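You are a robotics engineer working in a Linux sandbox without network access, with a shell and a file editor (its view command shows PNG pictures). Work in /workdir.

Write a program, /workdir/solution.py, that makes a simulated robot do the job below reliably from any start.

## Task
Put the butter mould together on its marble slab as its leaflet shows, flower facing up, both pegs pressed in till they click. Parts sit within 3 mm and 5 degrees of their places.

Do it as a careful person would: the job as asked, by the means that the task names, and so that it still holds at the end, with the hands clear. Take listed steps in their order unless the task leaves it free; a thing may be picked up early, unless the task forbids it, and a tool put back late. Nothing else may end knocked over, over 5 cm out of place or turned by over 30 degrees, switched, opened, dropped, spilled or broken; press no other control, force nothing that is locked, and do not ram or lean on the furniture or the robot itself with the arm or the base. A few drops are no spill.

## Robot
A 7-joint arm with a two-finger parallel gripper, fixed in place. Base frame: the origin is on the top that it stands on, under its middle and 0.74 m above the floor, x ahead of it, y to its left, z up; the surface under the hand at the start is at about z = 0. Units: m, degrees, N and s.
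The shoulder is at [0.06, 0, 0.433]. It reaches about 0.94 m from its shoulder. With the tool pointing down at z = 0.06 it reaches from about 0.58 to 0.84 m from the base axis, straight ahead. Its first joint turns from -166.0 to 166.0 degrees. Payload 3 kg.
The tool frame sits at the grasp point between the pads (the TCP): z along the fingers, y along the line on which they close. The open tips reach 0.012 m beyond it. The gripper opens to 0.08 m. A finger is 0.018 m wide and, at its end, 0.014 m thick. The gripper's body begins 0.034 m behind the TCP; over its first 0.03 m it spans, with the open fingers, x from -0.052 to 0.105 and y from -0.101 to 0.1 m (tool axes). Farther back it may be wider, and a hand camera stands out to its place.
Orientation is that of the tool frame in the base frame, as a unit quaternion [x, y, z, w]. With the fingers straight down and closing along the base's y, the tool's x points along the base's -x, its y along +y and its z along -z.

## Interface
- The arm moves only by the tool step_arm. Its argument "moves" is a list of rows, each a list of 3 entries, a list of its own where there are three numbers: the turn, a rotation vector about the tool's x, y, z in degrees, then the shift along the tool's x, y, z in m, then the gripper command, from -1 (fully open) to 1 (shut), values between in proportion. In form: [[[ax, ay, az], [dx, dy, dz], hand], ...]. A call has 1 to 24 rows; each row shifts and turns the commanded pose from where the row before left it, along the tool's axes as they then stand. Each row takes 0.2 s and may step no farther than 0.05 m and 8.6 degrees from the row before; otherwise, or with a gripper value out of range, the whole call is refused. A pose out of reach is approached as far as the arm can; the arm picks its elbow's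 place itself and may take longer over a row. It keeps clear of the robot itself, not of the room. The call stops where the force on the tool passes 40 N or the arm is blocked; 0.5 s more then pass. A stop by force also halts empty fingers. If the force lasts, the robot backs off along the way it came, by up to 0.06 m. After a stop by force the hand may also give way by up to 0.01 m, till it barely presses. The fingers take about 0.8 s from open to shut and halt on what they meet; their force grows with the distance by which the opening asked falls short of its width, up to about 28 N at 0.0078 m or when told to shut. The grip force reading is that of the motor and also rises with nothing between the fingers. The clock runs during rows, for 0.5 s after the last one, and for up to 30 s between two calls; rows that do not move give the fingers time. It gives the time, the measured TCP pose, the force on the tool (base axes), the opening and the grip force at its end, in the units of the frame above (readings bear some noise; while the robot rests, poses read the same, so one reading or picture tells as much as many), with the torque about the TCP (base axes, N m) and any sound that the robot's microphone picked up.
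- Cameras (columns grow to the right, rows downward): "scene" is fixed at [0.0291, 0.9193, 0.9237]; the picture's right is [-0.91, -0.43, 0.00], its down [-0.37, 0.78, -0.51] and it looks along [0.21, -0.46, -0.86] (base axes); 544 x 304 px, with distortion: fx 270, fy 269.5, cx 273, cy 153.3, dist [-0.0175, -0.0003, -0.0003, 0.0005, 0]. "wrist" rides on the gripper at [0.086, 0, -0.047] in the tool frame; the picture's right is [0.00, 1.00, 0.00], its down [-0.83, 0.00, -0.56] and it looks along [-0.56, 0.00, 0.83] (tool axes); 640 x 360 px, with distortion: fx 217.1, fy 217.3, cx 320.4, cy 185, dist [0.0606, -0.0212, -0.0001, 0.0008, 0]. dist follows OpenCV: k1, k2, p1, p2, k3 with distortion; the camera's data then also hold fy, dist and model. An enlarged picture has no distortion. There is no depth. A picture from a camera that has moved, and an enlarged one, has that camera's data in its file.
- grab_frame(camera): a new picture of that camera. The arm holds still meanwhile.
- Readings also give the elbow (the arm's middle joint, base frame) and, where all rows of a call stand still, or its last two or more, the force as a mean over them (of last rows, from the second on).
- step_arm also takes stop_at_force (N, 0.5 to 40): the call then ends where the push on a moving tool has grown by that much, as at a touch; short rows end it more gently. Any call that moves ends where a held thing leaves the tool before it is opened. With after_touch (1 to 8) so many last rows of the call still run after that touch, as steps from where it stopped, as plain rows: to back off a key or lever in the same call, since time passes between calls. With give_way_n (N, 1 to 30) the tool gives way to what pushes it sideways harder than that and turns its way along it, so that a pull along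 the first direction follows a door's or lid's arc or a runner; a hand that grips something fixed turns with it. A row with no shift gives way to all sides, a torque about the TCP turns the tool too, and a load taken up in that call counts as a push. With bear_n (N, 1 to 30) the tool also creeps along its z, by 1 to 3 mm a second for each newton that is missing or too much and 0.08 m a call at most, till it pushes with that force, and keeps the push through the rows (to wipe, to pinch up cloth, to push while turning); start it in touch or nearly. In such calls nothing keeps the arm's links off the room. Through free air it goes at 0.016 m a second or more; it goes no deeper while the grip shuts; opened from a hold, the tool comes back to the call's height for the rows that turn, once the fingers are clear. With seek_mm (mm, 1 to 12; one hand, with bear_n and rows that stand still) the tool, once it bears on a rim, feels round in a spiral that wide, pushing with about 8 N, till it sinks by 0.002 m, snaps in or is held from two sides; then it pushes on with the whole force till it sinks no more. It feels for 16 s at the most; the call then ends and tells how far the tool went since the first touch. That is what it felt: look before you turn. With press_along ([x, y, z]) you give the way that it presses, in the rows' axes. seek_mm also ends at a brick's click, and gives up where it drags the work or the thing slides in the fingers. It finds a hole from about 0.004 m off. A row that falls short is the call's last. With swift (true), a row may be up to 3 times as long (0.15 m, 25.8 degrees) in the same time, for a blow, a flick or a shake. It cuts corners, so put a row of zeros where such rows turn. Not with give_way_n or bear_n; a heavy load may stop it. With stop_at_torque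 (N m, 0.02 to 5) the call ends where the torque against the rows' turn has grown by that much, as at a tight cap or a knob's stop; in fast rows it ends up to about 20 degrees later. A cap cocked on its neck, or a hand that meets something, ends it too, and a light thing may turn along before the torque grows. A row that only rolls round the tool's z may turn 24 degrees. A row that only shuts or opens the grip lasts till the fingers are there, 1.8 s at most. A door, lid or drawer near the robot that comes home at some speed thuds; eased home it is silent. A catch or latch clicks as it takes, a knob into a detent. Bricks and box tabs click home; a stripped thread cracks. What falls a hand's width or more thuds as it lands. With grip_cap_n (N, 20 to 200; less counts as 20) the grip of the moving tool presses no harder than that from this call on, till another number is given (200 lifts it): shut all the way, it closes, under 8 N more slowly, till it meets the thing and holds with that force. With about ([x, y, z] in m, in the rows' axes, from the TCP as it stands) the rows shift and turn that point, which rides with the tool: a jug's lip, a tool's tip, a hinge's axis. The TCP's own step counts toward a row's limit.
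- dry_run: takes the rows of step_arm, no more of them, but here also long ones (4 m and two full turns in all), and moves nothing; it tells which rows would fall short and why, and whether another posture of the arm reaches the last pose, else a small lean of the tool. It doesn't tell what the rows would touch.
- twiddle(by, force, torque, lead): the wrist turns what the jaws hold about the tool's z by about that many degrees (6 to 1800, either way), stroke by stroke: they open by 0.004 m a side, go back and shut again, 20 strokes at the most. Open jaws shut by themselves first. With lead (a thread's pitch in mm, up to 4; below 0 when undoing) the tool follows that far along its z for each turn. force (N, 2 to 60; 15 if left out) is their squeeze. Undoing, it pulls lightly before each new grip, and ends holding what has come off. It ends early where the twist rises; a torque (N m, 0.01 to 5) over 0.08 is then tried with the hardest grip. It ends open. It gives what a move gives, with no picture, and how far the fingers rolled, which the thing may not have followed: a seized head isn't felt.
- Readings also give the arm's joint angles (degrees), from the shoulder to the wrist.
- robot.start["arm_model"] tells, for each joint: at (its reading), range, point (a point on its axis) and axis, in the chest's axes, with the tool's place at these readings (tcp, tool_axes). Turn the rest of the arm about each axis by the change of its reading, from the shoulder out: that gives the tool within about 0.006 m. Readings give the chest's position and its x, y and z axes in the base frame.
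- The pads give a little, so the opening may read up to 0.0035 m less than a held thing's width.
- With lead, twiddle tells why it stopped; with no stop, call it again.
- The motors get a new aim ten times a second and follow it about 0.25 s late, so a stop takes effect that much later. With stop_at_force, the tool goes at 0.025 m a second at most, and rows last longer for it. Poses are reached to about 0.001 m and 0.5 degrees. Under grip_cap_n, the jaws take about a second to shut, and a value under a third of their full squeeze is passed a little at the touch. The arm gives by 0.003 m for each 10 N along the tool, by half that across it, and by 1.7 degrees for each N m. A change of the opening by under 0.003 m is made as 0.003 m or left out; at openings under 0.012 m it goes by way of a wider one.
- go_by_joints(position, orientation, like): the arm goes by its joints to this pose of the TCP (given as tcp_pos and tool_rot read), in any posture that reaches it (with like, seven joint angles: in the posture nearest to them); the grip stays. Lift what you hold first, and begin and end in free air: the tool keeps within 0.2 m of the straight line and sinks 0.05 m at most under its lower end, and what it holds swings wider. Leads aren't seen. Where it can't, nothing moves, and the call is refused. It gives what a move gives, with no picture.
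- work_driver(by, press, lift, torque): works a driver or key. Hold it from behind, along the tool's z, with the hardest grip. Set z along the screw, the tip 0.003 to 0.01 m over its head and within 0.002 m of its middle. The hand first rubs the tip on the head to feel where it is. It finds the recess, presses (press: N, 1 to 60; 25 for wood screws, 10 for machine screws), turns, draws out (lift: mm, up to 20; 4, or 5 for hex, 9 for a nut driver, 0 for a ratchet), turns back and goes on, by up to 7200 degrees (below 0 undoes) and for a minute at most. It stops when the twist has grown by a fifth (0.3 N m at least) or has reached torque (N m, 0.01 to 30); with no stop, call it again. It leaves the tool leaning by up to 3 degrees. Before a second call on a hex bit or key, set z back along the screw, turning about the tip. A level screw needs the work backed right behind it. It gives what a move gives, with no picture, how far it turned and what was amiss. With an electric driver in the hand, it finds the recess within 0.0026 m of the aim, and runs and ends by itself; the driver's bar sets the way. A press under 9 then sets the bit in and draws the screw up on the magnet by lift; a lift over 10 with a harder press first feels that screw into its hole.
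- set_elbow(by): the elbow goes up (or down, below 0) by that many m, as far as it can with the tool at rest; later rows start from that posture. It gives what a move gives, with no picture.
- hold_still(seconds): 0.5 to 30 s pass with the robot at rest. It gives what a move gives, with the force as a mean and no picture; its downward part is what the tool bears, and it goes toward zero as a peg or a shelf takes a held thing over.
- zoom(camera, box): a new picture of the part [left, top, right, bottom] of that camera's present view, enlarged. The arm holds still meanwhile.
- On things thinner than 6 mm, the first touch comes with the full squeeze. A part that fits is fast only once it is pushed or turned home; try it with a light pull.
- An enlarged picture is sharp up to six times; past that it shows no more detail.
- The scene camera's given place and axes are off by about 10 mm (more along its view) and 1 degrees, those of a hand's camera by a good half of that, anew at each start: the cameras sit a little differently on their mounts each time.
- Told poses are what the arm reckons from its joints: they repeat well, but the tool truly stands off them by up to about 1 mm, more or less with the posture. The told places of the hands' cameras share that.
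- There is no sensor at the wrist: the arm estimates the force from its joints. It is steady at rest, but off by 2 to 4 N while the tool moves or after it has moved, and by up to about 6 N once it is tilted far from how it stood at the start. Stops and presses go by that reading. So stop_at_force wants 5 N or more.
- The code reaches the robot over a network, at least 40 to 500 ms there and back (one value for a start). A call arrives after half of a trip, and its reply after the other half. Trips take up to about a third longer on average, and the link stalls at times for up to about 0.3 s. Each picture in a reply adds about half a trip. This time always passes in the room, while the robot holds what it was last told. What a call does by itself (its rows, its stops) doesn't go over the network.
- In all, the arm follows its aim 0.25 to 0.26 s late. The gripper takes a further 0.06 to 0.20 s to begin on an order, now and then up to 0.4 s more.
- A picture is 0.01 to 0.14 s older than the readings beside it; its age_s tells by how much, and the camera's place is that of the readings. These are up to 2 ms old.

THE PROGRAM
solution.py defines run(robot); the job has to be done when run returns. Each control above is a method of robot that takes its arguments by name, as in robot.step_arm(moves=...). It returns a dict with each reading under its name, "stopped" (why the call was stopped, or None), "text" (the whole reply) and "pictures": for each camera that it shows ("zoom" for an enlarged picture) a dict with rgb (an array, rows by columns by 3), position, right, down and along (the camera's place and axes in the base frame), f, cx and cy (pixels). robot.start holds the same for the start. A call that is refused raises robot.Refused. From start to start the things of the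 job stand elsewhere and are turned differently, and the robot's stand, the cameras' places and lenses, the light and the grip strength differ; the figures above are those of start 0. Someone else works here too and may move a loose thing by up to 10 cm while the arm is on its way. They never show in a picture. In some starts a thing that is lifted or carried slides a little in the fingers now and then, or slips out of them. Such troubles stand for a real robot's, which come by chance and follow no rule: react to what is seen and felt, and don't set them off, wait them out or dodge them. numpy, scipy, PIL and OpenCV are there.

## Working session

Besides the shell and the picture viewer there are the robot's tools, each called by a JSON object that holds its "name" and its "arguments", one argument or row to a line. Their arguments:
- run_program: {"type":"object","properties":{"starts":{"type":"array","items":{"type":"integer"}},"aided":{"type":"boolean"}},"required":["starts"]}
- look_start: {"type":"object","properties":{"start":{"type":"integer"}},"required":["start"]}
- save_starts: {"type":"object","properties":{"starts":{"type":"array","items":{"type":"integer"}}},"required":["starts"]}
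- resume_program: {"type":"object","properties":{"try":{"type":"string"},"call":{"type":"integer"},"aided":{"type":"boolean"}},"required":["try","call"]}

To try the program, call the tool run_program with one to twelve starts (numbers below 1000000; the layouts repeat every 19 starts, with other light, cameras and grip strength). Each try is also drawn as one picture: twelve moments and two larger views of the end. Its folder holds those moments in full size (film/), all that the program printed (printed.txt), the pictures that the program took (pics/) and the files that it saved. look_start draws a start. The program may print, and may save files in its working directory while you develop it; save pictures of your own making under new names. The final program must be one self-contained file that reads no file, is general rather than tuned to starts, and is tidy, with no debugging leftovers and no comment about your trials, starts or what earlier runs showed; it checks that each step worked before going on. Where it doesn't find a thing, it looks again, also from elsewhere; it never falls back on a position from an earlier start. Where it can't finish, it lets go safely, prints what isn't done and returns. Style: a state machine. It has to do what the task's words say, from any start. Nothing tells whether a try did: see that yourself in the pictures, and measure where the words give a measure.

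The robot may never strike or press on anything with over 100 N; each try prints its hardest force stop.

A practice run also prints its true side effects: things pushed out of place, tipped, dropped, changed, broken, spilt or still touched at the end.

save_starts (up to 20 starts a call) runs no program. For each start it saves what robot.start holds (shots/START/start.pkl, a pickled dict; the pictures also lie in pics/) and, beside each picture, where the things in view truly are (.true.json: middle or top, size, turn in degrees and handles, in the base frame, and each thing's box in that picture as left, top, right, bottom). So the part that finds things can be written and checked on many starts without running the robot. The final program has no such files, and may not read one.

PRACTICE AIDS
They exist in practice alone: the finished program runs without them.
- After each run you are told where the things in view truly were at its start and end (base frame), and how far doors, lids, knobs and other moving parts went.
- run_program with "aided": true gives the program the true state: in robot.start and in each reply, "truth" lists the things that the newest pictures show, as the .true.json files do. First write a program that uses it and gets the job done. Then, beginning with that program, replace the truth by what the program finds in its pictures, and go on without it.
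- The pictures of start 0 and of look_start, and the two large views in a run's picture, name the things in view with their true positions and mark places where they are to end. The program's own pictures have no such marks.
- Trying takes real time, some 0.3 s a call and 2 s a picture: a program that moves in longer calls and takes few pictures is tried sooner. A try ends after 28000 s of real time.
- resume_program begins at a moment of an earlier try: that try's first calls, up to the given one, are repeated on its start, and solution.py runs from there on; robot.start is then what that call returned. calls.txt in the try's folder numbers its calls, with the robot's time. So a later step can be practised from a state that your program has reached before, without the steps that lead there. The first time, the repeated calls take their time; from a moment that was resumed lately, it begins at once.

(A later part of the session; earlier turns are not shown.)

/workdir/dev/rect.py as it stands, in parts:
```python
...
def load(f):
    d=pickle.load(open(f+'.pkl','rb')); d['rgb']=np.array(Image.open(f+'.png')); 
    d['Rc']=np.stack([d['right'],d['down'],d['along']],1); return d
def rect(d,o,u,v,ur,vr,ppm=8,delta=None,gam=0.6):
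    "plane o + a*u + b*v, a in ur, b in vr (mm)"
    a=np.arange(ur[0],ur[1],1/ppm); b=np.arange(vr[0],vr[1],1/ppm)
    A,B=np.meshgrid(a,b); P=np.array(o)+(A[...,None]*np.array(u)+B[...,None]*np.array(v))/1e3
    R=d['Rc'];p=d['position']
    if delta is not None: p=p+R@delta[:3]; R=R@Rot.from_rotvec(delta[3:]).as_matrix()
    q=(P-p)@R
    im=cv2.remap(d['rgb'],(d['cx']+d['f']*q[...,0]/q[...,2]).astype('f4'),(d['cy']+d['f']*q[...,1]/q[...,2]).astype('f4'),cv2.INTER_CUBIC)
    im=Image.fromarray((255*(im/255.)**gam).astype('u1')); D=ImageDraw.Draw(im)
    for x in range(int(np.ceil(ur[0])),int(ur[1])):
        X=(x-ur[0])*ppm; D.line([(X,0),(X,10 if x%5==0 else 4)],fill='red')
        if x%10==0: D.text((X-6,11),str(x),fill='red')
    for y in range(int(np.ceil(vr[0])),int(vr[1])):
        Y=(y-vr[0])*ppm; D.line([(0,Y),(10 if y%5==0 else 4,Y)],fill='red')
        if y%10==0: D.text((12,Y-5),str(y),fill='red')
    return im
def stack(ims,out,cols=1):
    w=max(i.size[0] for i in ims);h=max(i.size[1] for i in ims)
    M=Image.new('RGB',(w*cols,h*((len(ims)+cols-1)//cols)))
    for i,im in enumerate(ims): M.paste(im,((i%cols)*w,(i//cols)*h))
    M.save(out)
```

View /tmp/a.png

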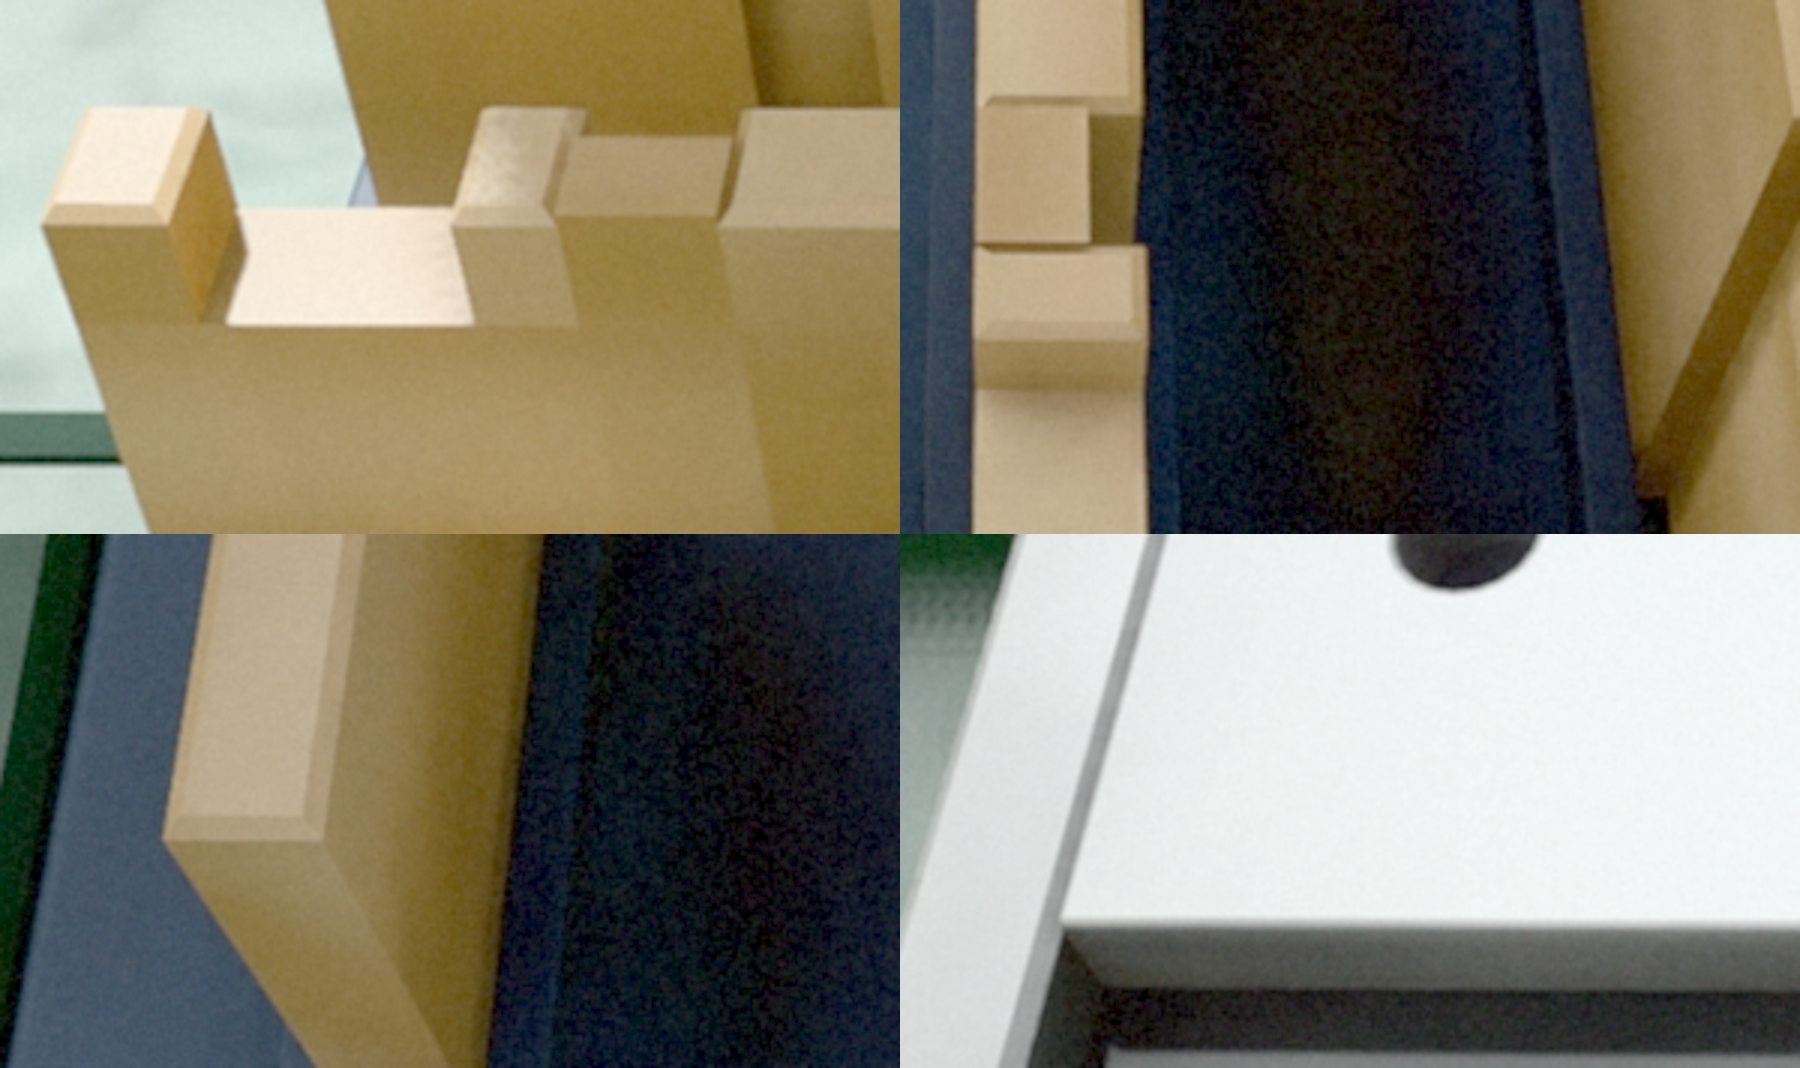

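```bash
cd /workdir; cat > dev/meas.py <<'E'
"offline: bundle fit of part dimensions, part poses and the camera's mount"
import sys,pickle,numpy as np,cv2
from rect import load,stack
from PIL import Image,ImageDraw
from scipy.spatial.transform import Rotation as Rot
from scipy.optimize import least_squares
np.set_printoptions(precision=3,suppress=True,linewidth=200)
class M:
    def __init__(s): s.A=[];s.B=[];s.sol=[]
    def seg(s,a,b): s.A.append(a);s.B.append(b)
    def loop(s,pts):
        for i in range(len(pts)): s.seg(pts[i-1],pts[i])
    def rect(s,x0,x1,y0,y1,z): s.loop([(x0,y0,z),(x1,y0,z),(x1,y1,z),(x0,y1,z)])
    def circle(s,x,y,z,r,n=24): s.loop([(x+r*np.cos(a),y+r*np.sin(a),z) for a in np.arange(n)*2*np.pi/n])
    def box(s,x0,x1,y0,y1,z0,z1,c=0,top=True,vert=True,foot=False):
        x0,x1=sorted((x0,x1));y0,y1=sorted((y0,y1))
        P=[(1,0,0,x1),(-1,0,0,-x0),(0,1,0,y1),(0,-1,0,-y0),(0,0,1,z1),(0,0,-1,-z0)]
        P+=[(.707*a,.707*b,.707,.707*(d+z1-c)) for a,b,_,d in P[:4]]
        s.sol.append(P)
        if top:
            s.rect(x0+c,x1-c,y0+c,y1-c,z1)
            if c: s.rect(x0,x1,y0,y1,z1-c)
        if vert:
            for x in(x0,x1):
                for y in(y0,y1): s.seg((x,y,z0),(x,y,z1-c))
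        if foot: s.rect(x0,x1,y0,y1,z0)
    def place(s,x,y,z,yaw,tx=0,ty=0):
        R=Rot.from_euler('xyz',[tx,ty,yaw],degrees=True).as_matrix();t=np.array([x,y,z])
        A=np.array(s.A)@R.T+t;B=np.array(s.B)@R.T+t
        S=np.array(s.sol,float);N=S[...,:3]@R.T;D=S[...,3]+N@t
        return A,B,np.concatenate([N,D[...,None]],-1)
def visible(P,c,S,eps=.08):
    d=c-P;N=S[...,:3];D=S[...,3]-eps
    num=D[None]-np.einsum('skj,pj->psk',N,P);den=np.einsum('skj,pj->psk',N,d)
    den=np.where(abs(den)<1e-9,1e-9,den);t=num/den
    lo=np.where(den<0,t,-np.inf).max(2);hi=np.where(den>0,t,np.inf).min(2)
    return ~((np.maximum(lo,0)<np.minimum(hi,1)).any(1))
def cam(v,th,k=None):
    R=v['Rc'];p=v['position']*1e3
    p=p+R@np.array([th['dx'],th['dy'],th['dz']]);R=R@Rot.from_rotvec([th['ax'],th['ay'],th['az']],degrees=True).as_matrix()
    g=v['grp']
    if g+'x' in th: p=p+np.array([th[g+'x'],th[g+'y'],th[g+'z']])
    if g+'a' in th: R=R@Rot.from_rotvec([th[g+'a'],th[g+'b'],th[g+'c']],degrees=True).as_matrix()
    return R,p
def proj(v,R,p,P):
    q=(P-p)@R;return np.stack([v['cx']+v['f']*q[:,0]/q[:,2],v['cy']+v['f']*q[:,1]/q[:,2]],1),q[:,2]
def prep(v): 
    v['L']=cv2.GaussianBlur(np.log(v['rgb'].astype('f4')+30),(0,0),.6);return v
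def match(v,uv,n,L,thr=.012):
    s=np.arange(-L-1,L+1.01,.5);t=np.stack([-n[:,1],n[:,0]],1)
    pr=0
    for o in(-3,-1.5,0,1.5,3):
        X=uv[:,None]+s[None,:,None]*n[:,None]+o*t[:,None]
        pr=pr+cv2.remap(v['L'],X[...,0].astype('f4'),X[...,1].astype('f4'),cv2.INTER_CUBIC,borderMode=cv2.BORDER_REPLICATE)/5
    g=np.linalg.norm(pr[:,2:]-pr[:,:-2],axis=2)/1.73;s=s[1:-1]
    pk=(g[:,1:-1]>g[:,:-2])&(g[:,1:-1]>=g[:,2:])&(g[:,1:-1]>thr)
    sc=np.where(pk,np.sqrt(g[:,1:-1])*np.exp(-.5*(s[1:-1]/(.6*L))**2),0);i=sc.argmax(1)+1;r=np.arange(len(i))
    a,b,c=g[r,i-1],g[r,i],g[r,i+1];off=s[i]+.5*.5*(a-c)/np.minimum(a-2*b+c,-1e-9)
    return off,np.where(sc.max(1)>0,b,0)
def scene(build,th):
    parts=build(th);return [np.concatenate([p[i] for p in parts]) for i in range(3)]
def samples(v,th,A,B,S,step=7):
    R,p=cam(v,th);ua,za=proj(v,R,p,A);ub,zb=proj(v,R,p,B)
    n=np.clip((np.linalg.norm(ua-ub,axis=1)/step).round().astype(int),1,200);n[(za<10)|(zb<10)]=0
    idx=np.repeat(np.arange(len(A)),n);t=np.concatenate([(np.arange(k)+.5)/k for k in n if k])
    P=A[idx]+(B-A)[idx]*t[:,None];uv,z=proj(v,R,p,P);h,w=v['rgb'].shape[:2]
    ok=(uv[:,0]>4)&(uv[:,0]<w-5)&(uv[:,1]>4)&(uv[:,1]<h-5);idx,t,P,uv,z=idx[ok],t[ok],P[ok],uv[ok],z[ok]
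    ok=visible(P,p,S);idx,t,uv,z=idx[ok],t[ok],uv[ok],z[ok]
    d=(ub-ua)[idx];d/=np.linalg.norm(d,axis=1)[:,None]+1e-9
    return idx,t,uv,np.stack([-d[:,1],d[:,0]],1),z
def fit(views,build,th,free,ranges,sig={}):
    th0=dict(th)
    for L in ranges:
        A,B,S=scene(build,th);obs=[]
        for v in views:
            idx,t,uv,n,z=samples(v,th,A,B,S)
            if len(idx)==0: continue
            Lp=max(2,L*v['f']/np.median(z));off,g=match(v,uv,n,np.ceil(Lp));ok=g>0
            obs.append((v,idx[ok],t[ok],(uv+off[:,None]*n)[ok],n[ok],np.minimum(1,g[ok]/.06)**.5,Lp))
        def res(x):
            t2=dict(th);t2.update(zip(free,x));A,B,_=scene(build,t2);out=[]
            for v,idx,t,m,n,w,Lp in obs:
                uv,_=proj(v,*cam(v,t2),A[idx]+(B-A)[idx]*t[:,None]);out.append(w*((uv-m)*n).sum(1)/max(.4,Lp/6))
            return np.concatenate(out+[[.3*(t2[k]-th0[k])/sig.get(k,3) for k in free]])
        r=least_squares(res,[th[k] for k in free],loss='cauchy',max_nfev=8,diff_step=None)
        th.update(zip(free,r.x))
    cov=np.linalg.inv(r.jac.T@r.jac)
    print('med res',np.median(abs(r.fun)),len(r.fun));print('  '.join('%s=%.2f(%.2f)'%(k,th[k],np.sqrt(cov[i,i])) for i,k in enumerate(free)))
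def draw(v,build,th,s=2,rot=0):
    A,B,S=scene(build,th);idx,t,uv,n,z=samples(v,th,A,B,S,4)
    im=Image.fromarray((255*(v['rgb']/255.)**.6).astype('u1'));im=im.resize((im.size[0]*s,im.size[1]*s),Image.BICUBIC);D=ImageDraw.Draw(im)
    for x,y in (uv+.5)*s-.5: D.point((round(x),round(y)),fill='red');D.point((round(x)+1,round(y)),fill='red')
    return im.rotate(rot)
def views(d,names):
    out=[]
    for n in names:
        v=prep(load(d+'/'+n));v['grp']='_'.join(n.split('_')[:2])+'_';out.append(v)
    return out
E
cat > dev/m_slab.py <<'E'
from meas import *
V=views('/workdir/runs/004_start6',['slab_a','slab_b','slab_c','slab_a_0','slab_a_1','slab_b_0','slab_b_1','slab_c_0','slab_c_1'])
def slab(t):
    m=M()
    m.box(-110,110,-65,65,0,t['zg'],top=False,foot=True)
    for s in(1,-1):
        m.box(-110,110,s*t['ry'],s*65,t['zg'],24,t['c'])
        m.box(s*t['rx'],s*110,-t['ry'],t['ry'],t['zg'],24,t['c'])
        m.box(s*t['bx'],s*t['rx'],-t['by'],t['by'],t['zg'],t['zb'],0)
        m.circle(s*t['hx'],0,t['zb'],t['hr'])
        m.seg((-t['rx'],s*t['ry'],t['zg']),(t['rx'],s*t['ry'],t['zg']))
        m.seg((-t['rx'],s*t['by'],t['zg']),(t['rx'],s*t['by'],t['zg']))
        m.seg((s*t['rx'],-t['ry'],t['zg']),(s*t['rx'],t['ry'],t['zg']))
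    m.box(-t['bx'],t['bx'],-t['py'],t['py'],t['zg'],t['zp'],0)
    return [m.place(t['X'],t['Y'],t['Z'],t['W'])]
th=dict(dx=6,dy=-2,dz=7,ax=0,ay=0,az=0,X=310,Y=480,Z=0,W=-90,zg=16,zb=23,zp=19,ry=40,rx=101,c=.6,bx=54.7,by=28,py=28,hx=83,hr=4.3)
D=['dx','dy','dz','ax','ay','az']
if __name__=='__main__':
    fit(V[:3],slab,th,D,[6,4,3,2,1.5],dict(dx=20,dy=20,dz=20))
    fit(V,slab,th,D+['zg','zb','zp','ry','rx','bx','by','py','hx','hr'],[2,1.5,1])
    for g in 'abc':
        for k in 'xyz': th['slab_%s_%s'%(g,k)]=0
    G=[k for k in th if k.startswith('slab_')]
    fit(V,slab,th,D+G+['c','zg','zb','zp','ry','rx','bx','by','py','hx','hr'],[1,.7,.5,.5],{k:.05 for k in G})
    pickle.dump(th,open('th_slab.pkl','wb'))
    stack([draw(V[i],slab,th,s=2).resize((960,537),Image.LANCZOS) for i in(1,5,7,8)],'/tmp/a.png',2)
E
cd dev; time python3 m_slab.py
```

```text
med res 1.2404923195834783 3363
dx=4.57(0.12)  dy=0.83(0.09)  dz=11.34(0.03)  ax=0.10(0.02)  ay=0.30(0.03)  az=-0.03(0.01)
med res 1.1404196332865861 6880
dx=4.93(0.06)  dy=0.96(0.05)  dz=11.80(0.02)  ax=0.07(0.01)  ay=0.25(0.01)  az=-0.02(0.01)  zg=16.86(0.03)  zb=24.78(0.03)  zp=20.48(0.03)  ry=40.00(0.01)  rx=100.50(0.02)  bx=54.73(0.02)  by=27.52(0.01)  py=27.54(0.01)  hx=81.38(0.04)  hr=4.06(0.02)
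med res 0.7851206977785009 6682
dx=3.25(0.14)  dy=-336.25(12.64)  dz=-219.20(8.63)  ax=0.10(0.01)  ay=0.53(0.01)  az=0.07(0.00)  slab_a_x=408.74(15.31)  slab_a_y=-0.03(0.13)  slab_a_z=0.04(0.18)  slab_b_x=408.52(15.31)  slab_b_y=2.18(0.16)  slab_b_z=-0.35(0.19)  slab_c_x=-0.06(0.13)  slab_c_y=408.48(15.31)  slab_c_z=1.40(0.19)  c=-0.00(0.01)  zg=17.30(0.02)  zb=25.01(0.02)  zp=21.05(0.02)  ry=40.20(0.01)  rx=100.70(0.01)  bx=54.69(0.01)  by=27.54(0.01)  py=27.53(0.01)  hx=81.88(0.03)  hr=4.11(0.02)
real	0m5.151s
user	0m7.519s
sys	0m0.200s
```

View /tmp/a.png

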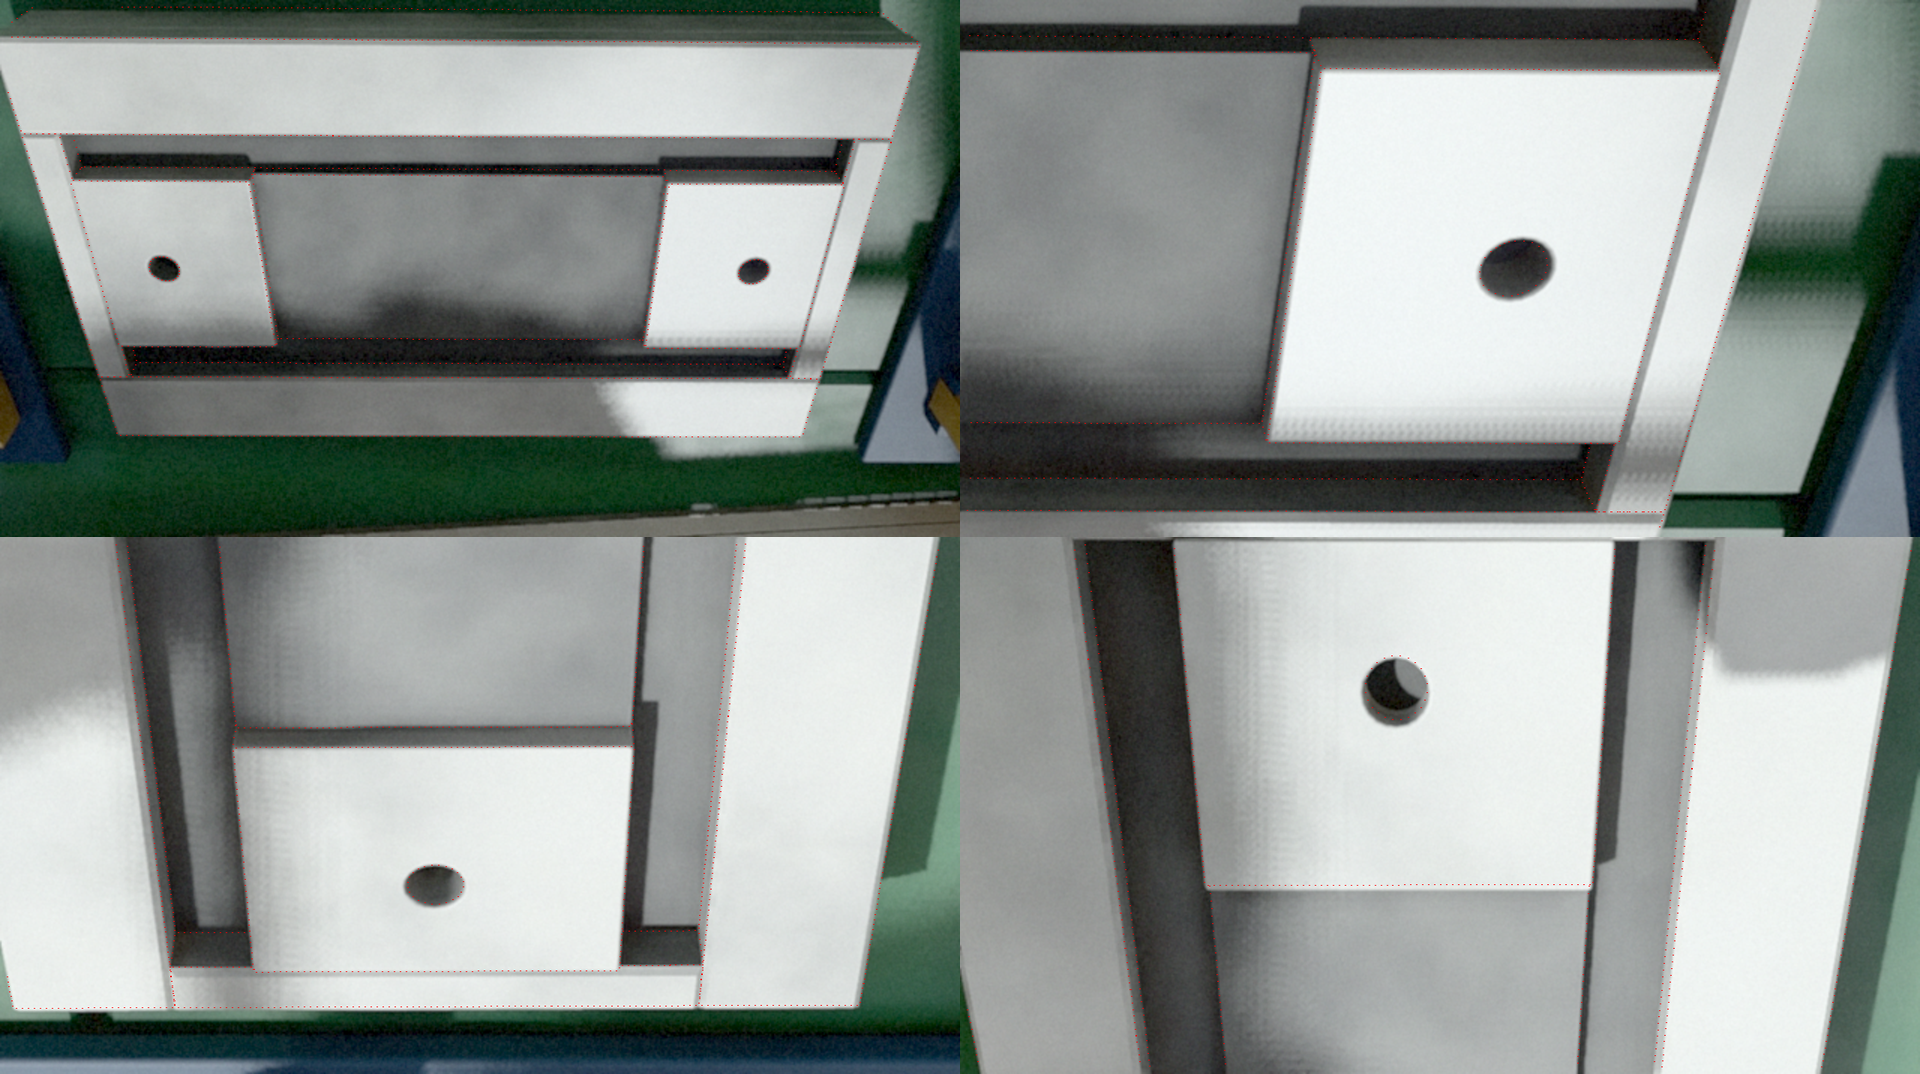

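```bash
cd /workdir/dev; python3 - <<'E'
s=open('meas.py').read()
s=s.replace("np.log(v['rgb'].astype('f4')+30)","v['rgb'].astype('f4')")
s=s.replace("g=np.linalg.norm(pr[:,2:]-pr[:,:-2],axis=2)/1.73;","g=np.linalg.norm(pr[:,2:]-pr[:,:-2],axis=2)/1.73/(pr.mean((1,2))[:,None]+30);")
old=s[s.index("        r=least_squares"):s.index("def draw")]
new='''        x=np.array([th[k] for k in free],float);nf=len(free)
        r=res(x);J=np.stack([(res(x+1e-3*e)-r)/1e-3 for e in np.eye(nf)],1);dx=np.zeros(nf)
        for it in range(10):
            e=r+J@dx;w=1/(1+e*e)**2 if it>3 else 1/(1+e*e);w[-nf:]=1
            H=J.T@(J*w[:,None]);dx=-np.linalg.solve(H,J.T@(w*r))
        th.update(zip(free,x+dx))
    cov=np.linalg.inv(H)
    print('med res',np.median(abs(e)),len(e));print('  '.join('%s=%.2f(%.2f)'%(k,th[k],np.sqrt(cov[i,i])) for i,k in enumerate(free) if '_' not in k))
    print('  '.join('%s=%.2f'%(k,th[k]) for i,k in enumerate(free) if '_' in k))
def groups(V,th,st=.6,sa=.1):
    G=[];sig={}
    for g in sorted({v['grp'] for v in V}):
        for k in 'xyzabc': th.setdefault(g+k,0);G.append(g+k);sig[g+k]=(st if k in 'xyz' else sa)/10
    return G,sig
'''
s=s.replace(old,new)
s=s.replace("v['grp']='_'.join(n.split('_')[:2])+'_'","v['grp']='_'.join(n.split('_')[:2])+('_' if n.count('_')>1 else 'w_')")
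open('meas.py','w').write(s)
s=open('m_slab.py').read()
s=s[:s.index("if __name__")].replace("c=.6","c=1,cb=.5").replace("t['zg'],t['zb'],0)","t['zg'],t['zb'],t['cb'])").replace("dx=6,dy=-2,dz=7","dx=4.6,dy=1,dz=11").replace("zb=23,zp=19,ry=40,rx=101","zb=24,zp=20,ry=40.5,rx=100.5").replace("by=28,py=28,hx=83","by=27.5,py=27.5,hx=82")
s+='''if __name__=='__main__':
    G,sig=groups(V,th)
    fit(V,slab,th,D+G,[3,2,1.5,1],sig)
    fit(V,slab,th,D+G+['zg','zb','zp','ry','rx','bx','by','py','hx','hr'],[1,.7,.5],sig)
    fit(V,slab,th,D+G+['c','cb','zg','zb','zp','ry','rx','bx','by','py','hx','hr'],[.5,.5,.4,.4,.4],sig)
    pickle.dump(th,open('th_slab.pkl','wb'))
    stack([draw(V[i],slab,th,s=2).resize((960,537),Image.LANCZOS) for i in(3,5,7,8)],'/tmp/a.png',2)
'''
open('m_slab.py','w').write(s)
E
time python3 m_slab.py
```

```text
med res 0.8466671577921673 7918
dx=3.52(0.11)  dy=-0.11(0.10)  dz=11.33(0.08)  ax=-0.07(0.02)  ay=0.50(0.02)  az=0.07(0.02)
slab_a_x=0.14  slab_a_y=-0.17  slab_a_z=-0.04  slab_a_a=-0.01  slab_a_b=-0.02  slab_a_c=-0.01  slab_aw_x=0.21  slab_aw_y=-0.06  slab_aw_z=0.10  slab_aw_a=-0.08  slab_aw_b=0.01  slab_aw_c=0.00  slab_b_x=0.05  slab_b_y=-0.28  slab_b_z=-0.46  slab_b_a=-0.10  slab_b_b=-0.02  slab_b_c=-0.00  slab_bw_x=0.55  slab_bw_y=-0.14  slab_bw_z=-0.15  slab_bw_a=0.01  slab_bw_b=-0.02  slab_bw_c=0.02  slab_c_x=-0.45  slab_c_y=-0.43  slab_c_z=0.29  slab_c_a=0.13  slab_c_b=0.02  slab_c_c=-0.02  slab_cw_x=-0.21  slab_cw_y=-0.51  slab_cw_z=0.25  slab_cw_a=0.05  slab_cw_b=0.02  slab_cw_c=0.01
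med res 0.4946985363622956 7795
dx=3.56(0.09)  dy=-0.04(0.09)  dz=11.47(0.08)  ax=-0.06(0.02)  ay=0.49(0.02)  az=0.08(0.01)  zg=16.14(0.01)  zb=24.26(0.01)  zp=19.82(0.02)  ry=40.28(0.00)  rx=100.48(0.01)  bx=54.42(0.01)  by=27.51(0.01)  py=27.53(0.01)  hx=81.76(0.02)  hr=4.39(0.01)
slab_a_x=0.19  slab_a_y=-0.29  slab_a_z=0.14  slab_a_a=0.01  slab_a_b=0.01  slab_a_c=-0.02  slab_aw_x=0.05  slab_aw_y=-0.05  slab_aw_z=0.14  slab_aw_a=-0.09  slab_aw_b=-0.01  slab_aw_c=0.02  slab_b_x=-0.23  slab_b_y=-0.15  slab_b_z=-0.49  slab_b_a=-0.13  slab_b_b=-0.04  slab_b_c=-0.00  slab_bw_x=0.54  slab_bw_y=-0.29  slab_bw_z=-0.02  slab_bw_a=0.02  slab_bw_b=0.00  slab_bw_c=0.02  slab_c_x=-0.57  slab_c_y=0.06  slab_c_z=0.03  slab_c_a=0.15  slab_c_b=0.01  slab_c_c=-0.04  slab_cw_x=-0.20  slab_cw_y=-0.60  slab_cw_z=0.20  slab_cw_a=0.05  slab_cw_b=0.02  slab_cw_c=0.01
med res 0.3729805468352855 7854
dx=3.53(0.09)  dy=-0.05(0.09)  dz=11.52(0.08)  ax=-0.06(0.02)  ay=0.50(0.02)  az=0.08(0.01)  c=1.05(0.00)  cb=0.01(0.00)  zg=16.15(0.01)  zb=23.77(0.01)  zp=19.83(0.01)  ry=40.26(0.01)  rx=100.41(0.01)  bx=54.40(0.01)  by=27.50(0.01)  py=27.52(0.01)  hx=81.91(0.01)  hr=4.40(0.01)
slab_a_x=0.30  slab_a_y=-0.29  slab_a_z=0.17  slab_a_a=0.04  slab_a_b=0.00  slab_a_c=-0.01  slab_aw_x=-0.02  slab_aw_y=-0.01  slab_aw_z=0.13  slab_aw_a=-0.11  slab_aw_b=-0.01  slab_aw_c=0.02  slab_b_x=-0.24  slab_b_y=-0.14  slab_b_z=-0.48  slab_b_a=-0.13  slab_b_b=-0.04  slab_b_c=-0.01  slab_bw_x=0.57  slab_bw_y=-0.39  slab_bw_z=0.03  slab_bw_a=0.03  slab_bw_b=0.02  slab_bw_c=0.02  slab_c_x=-0.62  slab_c_y=0.09  slab_c_z=0.02  slab_c_a=0.16  slab_c_b=0.00  slab_c_c=-0.04  slab_cw_x=-0.20  slab_cw_y=-0.70  slab_cw_z=0.12  slab_cw_a=0.01  slab_cw_b=0.03  slab_cw_c=0.02
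real	0m4.568s
user	0m5.926s
sys	0m0.121s
```

```bash
cd /workdir/dev; sed -i "s/q=(P-p)@R;return np.stack(\[v\['cx'\]+v\['f'\]\*q\[:,0\]\/q\[:,2\],v\['cy'\]+v\['f'\]\*q\[:,1\]\/q\[:,2\]\],1),q\[:,2\]/q=(P-p)@R;return np.stack([v['cx']+v['f']*q[:,0]\/q[:,2],v['cy']+v['f']*q[:,1]\/q[:,2]],1),q[:,2]/" meas.py
cat > m_rack.py <<'E'
from meas import *
import glob,os
names=sorted(os.path.basename(f)[:-4] for f in glob.glob('/workdir/runs/004_start6/rack*.pkl'))
V=views('/workdir/runs/004_start6',names)
def longb(t):
    m=M();c=t['c']
    m.box(-t['s0'],t['s0'],-6,6,0,78,c)
    for s in(1,-1):
        m.box(s*t['s0'],s*t['s1'],t['sy'],6,0,78,0,vert=False)
        m.box(s*t['s1'],s*100,-6,6,0,t['nz'],0)
        m.box(s*t['s1'],s*t['n0'],-6,6,t['nz'],78,c)
        m.box(s*t['n1'],s*100,-6,6,t['nz'],78,c)
    return m
def short(t):
    m=M();m.box(-t['w'],t['w'],-t['t'],t['t'],0,70,t['c2']);return m
def rack(t):
    out=[f(t).place(t[k+'X'],t[k+'Y'],8,t[k+'W']) for f,k in((longb,'A'),(longb,'B'),(short,'C'),(short,'D'))]
    m=M()
    for y in(60,0,-60): m.box(-100,100,y-10,y+10,8,18,top=False,vert=False)
    return out+[m.place(310,738,0,-90)]
th={k:v for k,v in pickle.load(open('th_slab.pkl','rb')).items() if k in('dx','dy','dz','ax','ay','az')}
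th.update(AX=310,AY=738,AW=90,BX=370,BY=737.5,BW=-90,CX=250,CY=793,CW=-90,DX=249.5,DY=683,DW=-90,c=1,c2=1,s0=54.6,s1=65.4,sy=-2,nz=68,n0=72.6,n1=91.4,w=31.5,t=5)
P=[k+a for k in 'ABCD' for a in 'XYW']
G,sig=groups(V,th)
fit(V,rack,th,P+G,[3,2,1.5],sig)
fit(V,rack,th,P+G+['s0','s1','sy','nz','n0','n1','w','t'],[2,1.5,1,.7,.5],sig)
fit(V,rack,th,P+G+['c','c2','s0','s1','sy','nz','n0','n1','w','t'],[.5,.4,.4],sig)
print(names)
stack([draw(V[i],rack,th,s=2,rot=180).resize((960,537),Image.LANCZOS) for i in(2,5,7,9)],'/tmp/a.png',2)
E
python3 m_rack.py | grep -v rack_a_x
```

```text
Traceback (most recent call last):
  File "/workdir/dev/m_rack.py", line 25, in <module>
    fit(V,rack,th,P+G,[3,2,1.5],sig)
    ~~~^^^^^^^^^^^^^^^^^^^^^^^^^^^^^
  File "/workdir/dev/meas.py", line 74, in fit
    A,B,S=scene(build,th);obs=[]
          ~~~~~^^^^^^^^^^
  File "/workdir/dev/meas.py", line 61, in scene
    parts=build(th);return [np.concatenate([p[i] for p in parts]) for i in range(3)]
  File "/workdir/dev/m_rack.py", line 20, in rack
    return out+[m.place(310,738,0,-90)]
                ~~~~~~~^^^^^^^^^^^^^^^
  File "/workdir/dev/meas.py", line 29, in place
    A=np.array(s.A)@R.T+t;B=np.array(s.B)@R.T+t
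      ~~~~~~~~~~~~~^~~~
ValueError: matmul: Input operand 1 has a mismatch in its core dimension 0, with gufunc signature (n?,k),(k,m?)->(n?,m?) (size 3 is different from 0)
```

View /tmp/a.png

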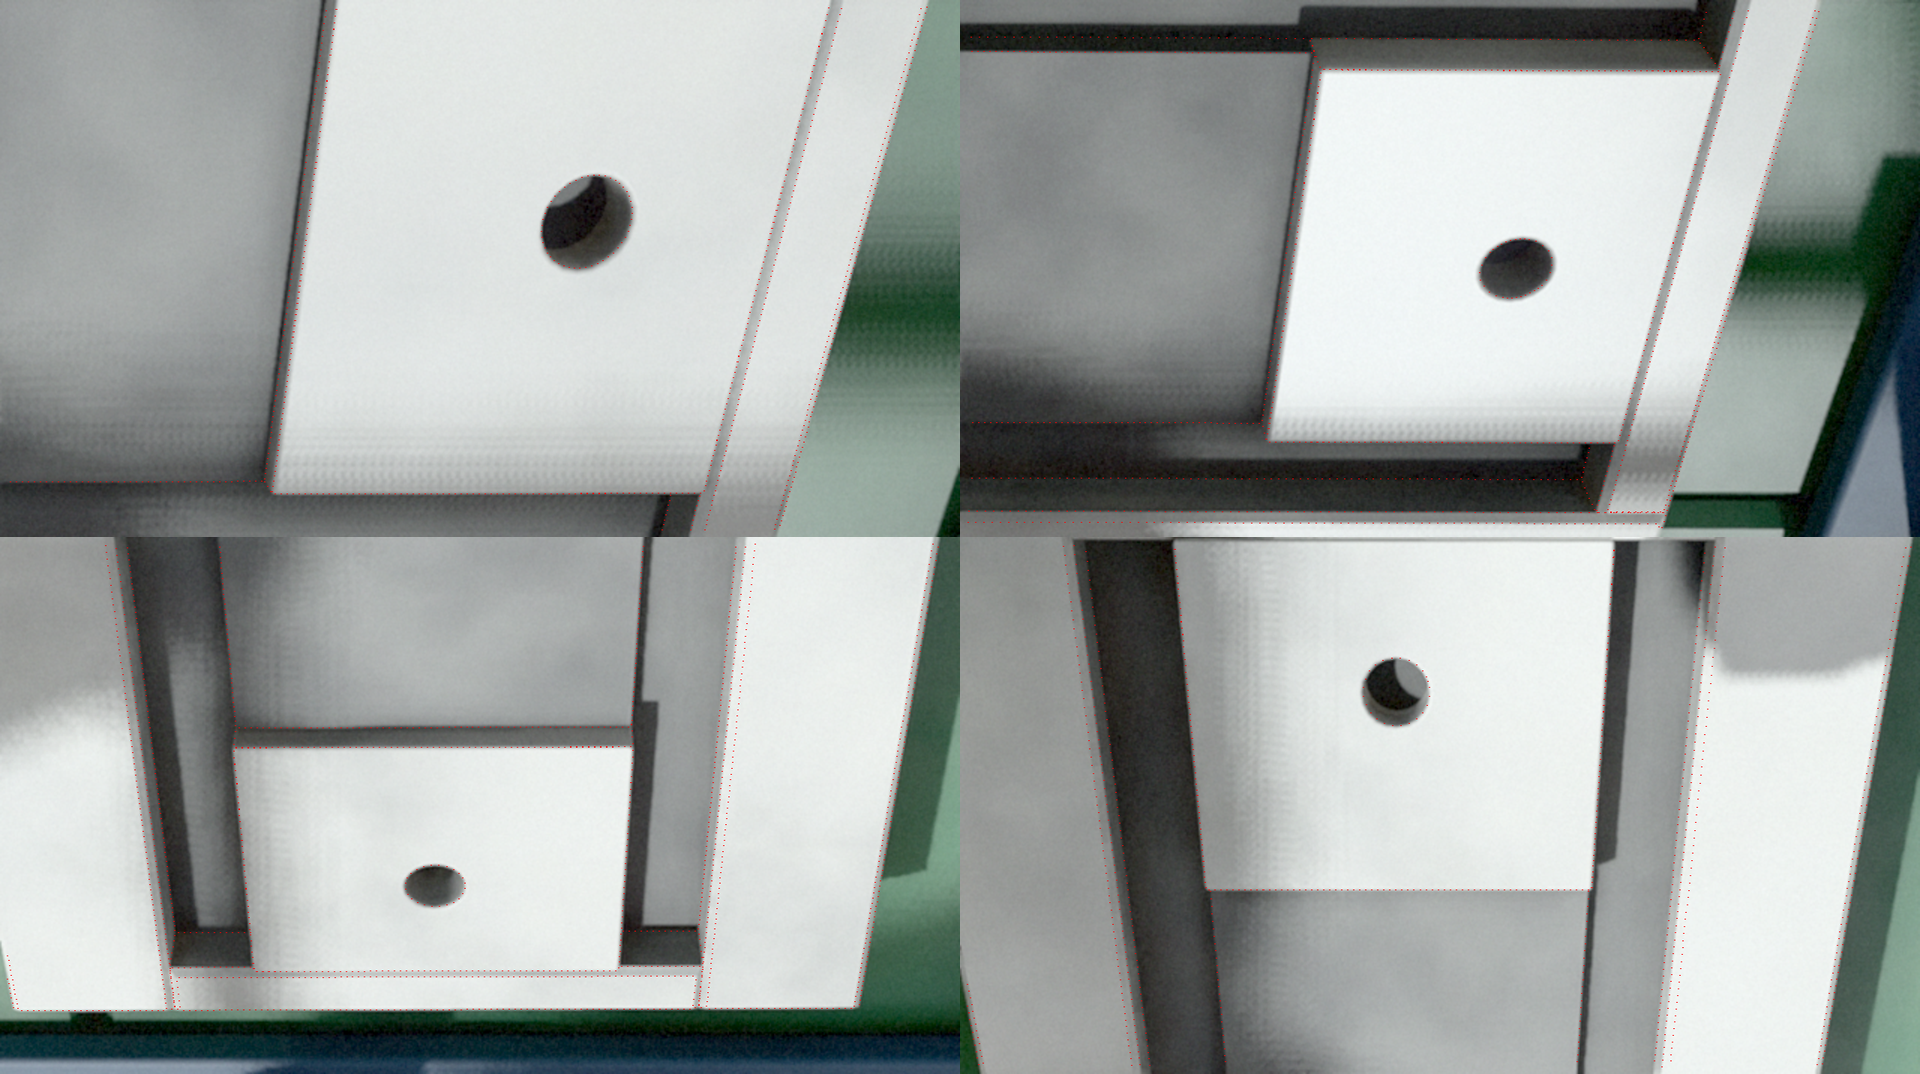

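```bash
cd /workdir/dev; sed -i 's/A=np.array(s.A)@R.T+t;B=np.array(s.B)@R.T+t/A=np.array(s.A).reshape(-1,3)@R.T+t;B=np.array(s.B).reshape(-1,3)@R.T+t/' meas.py
cat >> meas.py <<'E'
def tomo(V,th,pose,axis,spans,hr,zr,ppm=30):
    "edge rays in a cross-section; spans: list of (lo,hi) along the edge direction; axis 0: edges along x"
    R0=Rot.from_euler('z',pose[3],degrees=True).as_matrix();t0=np.array(pose[:3])
    H,Z=np.meshgrid(np.arange(*hr,1/ppm),np.arange(zr[1],zr[0],-1/ppm));out=np.zeros(H.shape+(3,))
    cols=[(1,0,0),(0,1,0),(.2,.4,1),(1,1,0),(1,0,1),(0,1,1),(1,.5,0),(.6,.6,.6),(.5,1,.5),(1,.5,.5),(.5,.5,1)]
    for v,c in zip(V,cols):
        acc=0;n=0
        for lo,hi in spans:
            for a in np.linspace(lo,hi,12):
                P=np.stack([H*0+a,H,Z] if axis==0 else [H,H*0+a,Z],-1).reshape(-1,3)@R0.T+t0
                uv,z=proj(v,*cam(v,th),P);h,w=v['rgb'].shape[:2]
                if uv.min()<1 or uv[:,0].max()>w-2 or uv[:,1].max()>h-2: continue
                uv=uv.reshape(H.shape+(2,)).astype('f4');acc=acc+cv2.remap(v['L'],uv[...,0],uv[...,1],cv2.INTER_CUBIC);n+=1
        if n<3: continue
        I=cv2.GaussianBlur(acc/n,(0,0),2.);gx=cv2.Sobel(I,-1,1,0).sum(2);gy=cv2.Sobel(I,-1,0,1).sum(2);g=np.hypot(gx,gy)/(I.sum(2)+90)
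        m=(g[:,1:-1]>g[:,:-2])&(g[:,1:-1]>=g[:,2:])
        out[:,1:-1]+=(m*np.clip(g[:,1:-1]/.03,0,1)*(g[:,1:-1]>.006))[...,None]**.5*np.array(c)
    im=Image.fromarray((np.clip(out,0,1)*255).astype('u1'));D=ImageDraw.Draw(im)
    for x in range(int(np.ceil(hr[0])),int(hr[1])+1):
        D.text(((x-hr[0])*ppm-6,0),str(x),fill='white')
        for z in range(int(np.ceil(zr[0])),int(zr[1])+1):
            X,Y=(x-hr[0])*ppm,(zr[1]-z)*ppm;D.rectangle([X-1,Y-1,X,Y],fill='white');D.text((0,Y-5),str(z),fill='white')
    return im
E
cat > t1.py <<'E'
from m_slab import *
th=pickle.load(open('th_slab.pkl','rb'));pose=[310,480,0,-90]
stack([tomo(V,th,pose,0,[(60,95),(-95,-60)],hr,(19,28)) for hr in((24,45),(-45,-24),(56,70),(-70,-56))],'/tmp/a.png',2)
E
python3 t1.py
```

```text
(no output)
```

View /tmp/a.png

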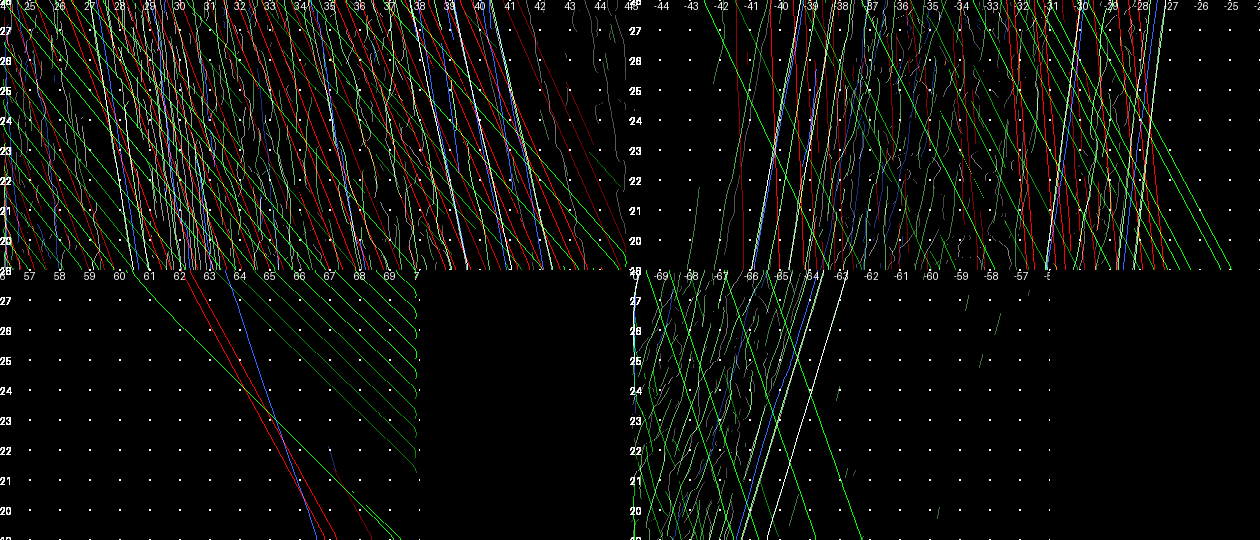

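```bash
cd /workdir/dev; python3 m_rack.py | grep -v rack_a_x
```

```text
med res 0.2992269946127251 6109
AX=309.21(0.09)  AY=738.07(0.09)  AW=89.62(0.02)  BX=369.12(0.09)  BY=737.66(0.10)  BW=-90.40(0.02)  CX=249.69(0.10)  CY=793.37(0.10)  CW=-90.36(0.06)  DX=248.81(0.09)  DY=683.55(0.09)  DW=-90.43(0.05)
med res 0.47892154038570256 5863
AX=309.18(0.09)  AY=738.09(0.09)  AW=89.65(0.01)  BX=369.09(0.09)  BY=737.69(0.09)  BW=-90.40(0.01)  CX=249.55(0.09)  CY=793.41(0.09)  CW=-90.26(0.04)  DX=248.77(0.09)  DY=683.54(0.09)  DW=-90.38(0.02)  s0=54.63(0.01)  s1=65.35(0.01)  sy=-2.06(0.01)  nz=67.97(0.01)  n0=72.53(0.01)  n1=91.42(0.01)  w=31.54(0.01)  t=5.07(0.01)
med res 0.4475765425766508 5820
AX=309.18(0.09)  AY=738.09(0.09)  AW=89.65(0.01)  BX=369.09(0.09)  BY=737.70(0.09)  BW=-90.40(0.01)  CX=249.56(0.09)  CY=793.46(0.09)  CW=-90.27(0.04)  DX=248.84(0.09)  DY=683.55(0.09)  DW=-90.37(0.02)  c=1.00(0.00)  c2=1.23(0.01)  s0=54.64(0.01)  s1=65.35(0.01)  sy=-2.06(0.01)  nz=67.96(0.01)  n0=72.54(0.01)  n1=91.42(0.01)  w=31.55(0.01)  t=5.07(0.01)
['rack_a', 'rack_a_0', 'rack_a_1', 'rack_a_2', 'rack_b', 'rack_b_0', 'rack_b_1', 'rack_b_2', 'rack_c', 'rack_c_0', 'rack_c_1']
```

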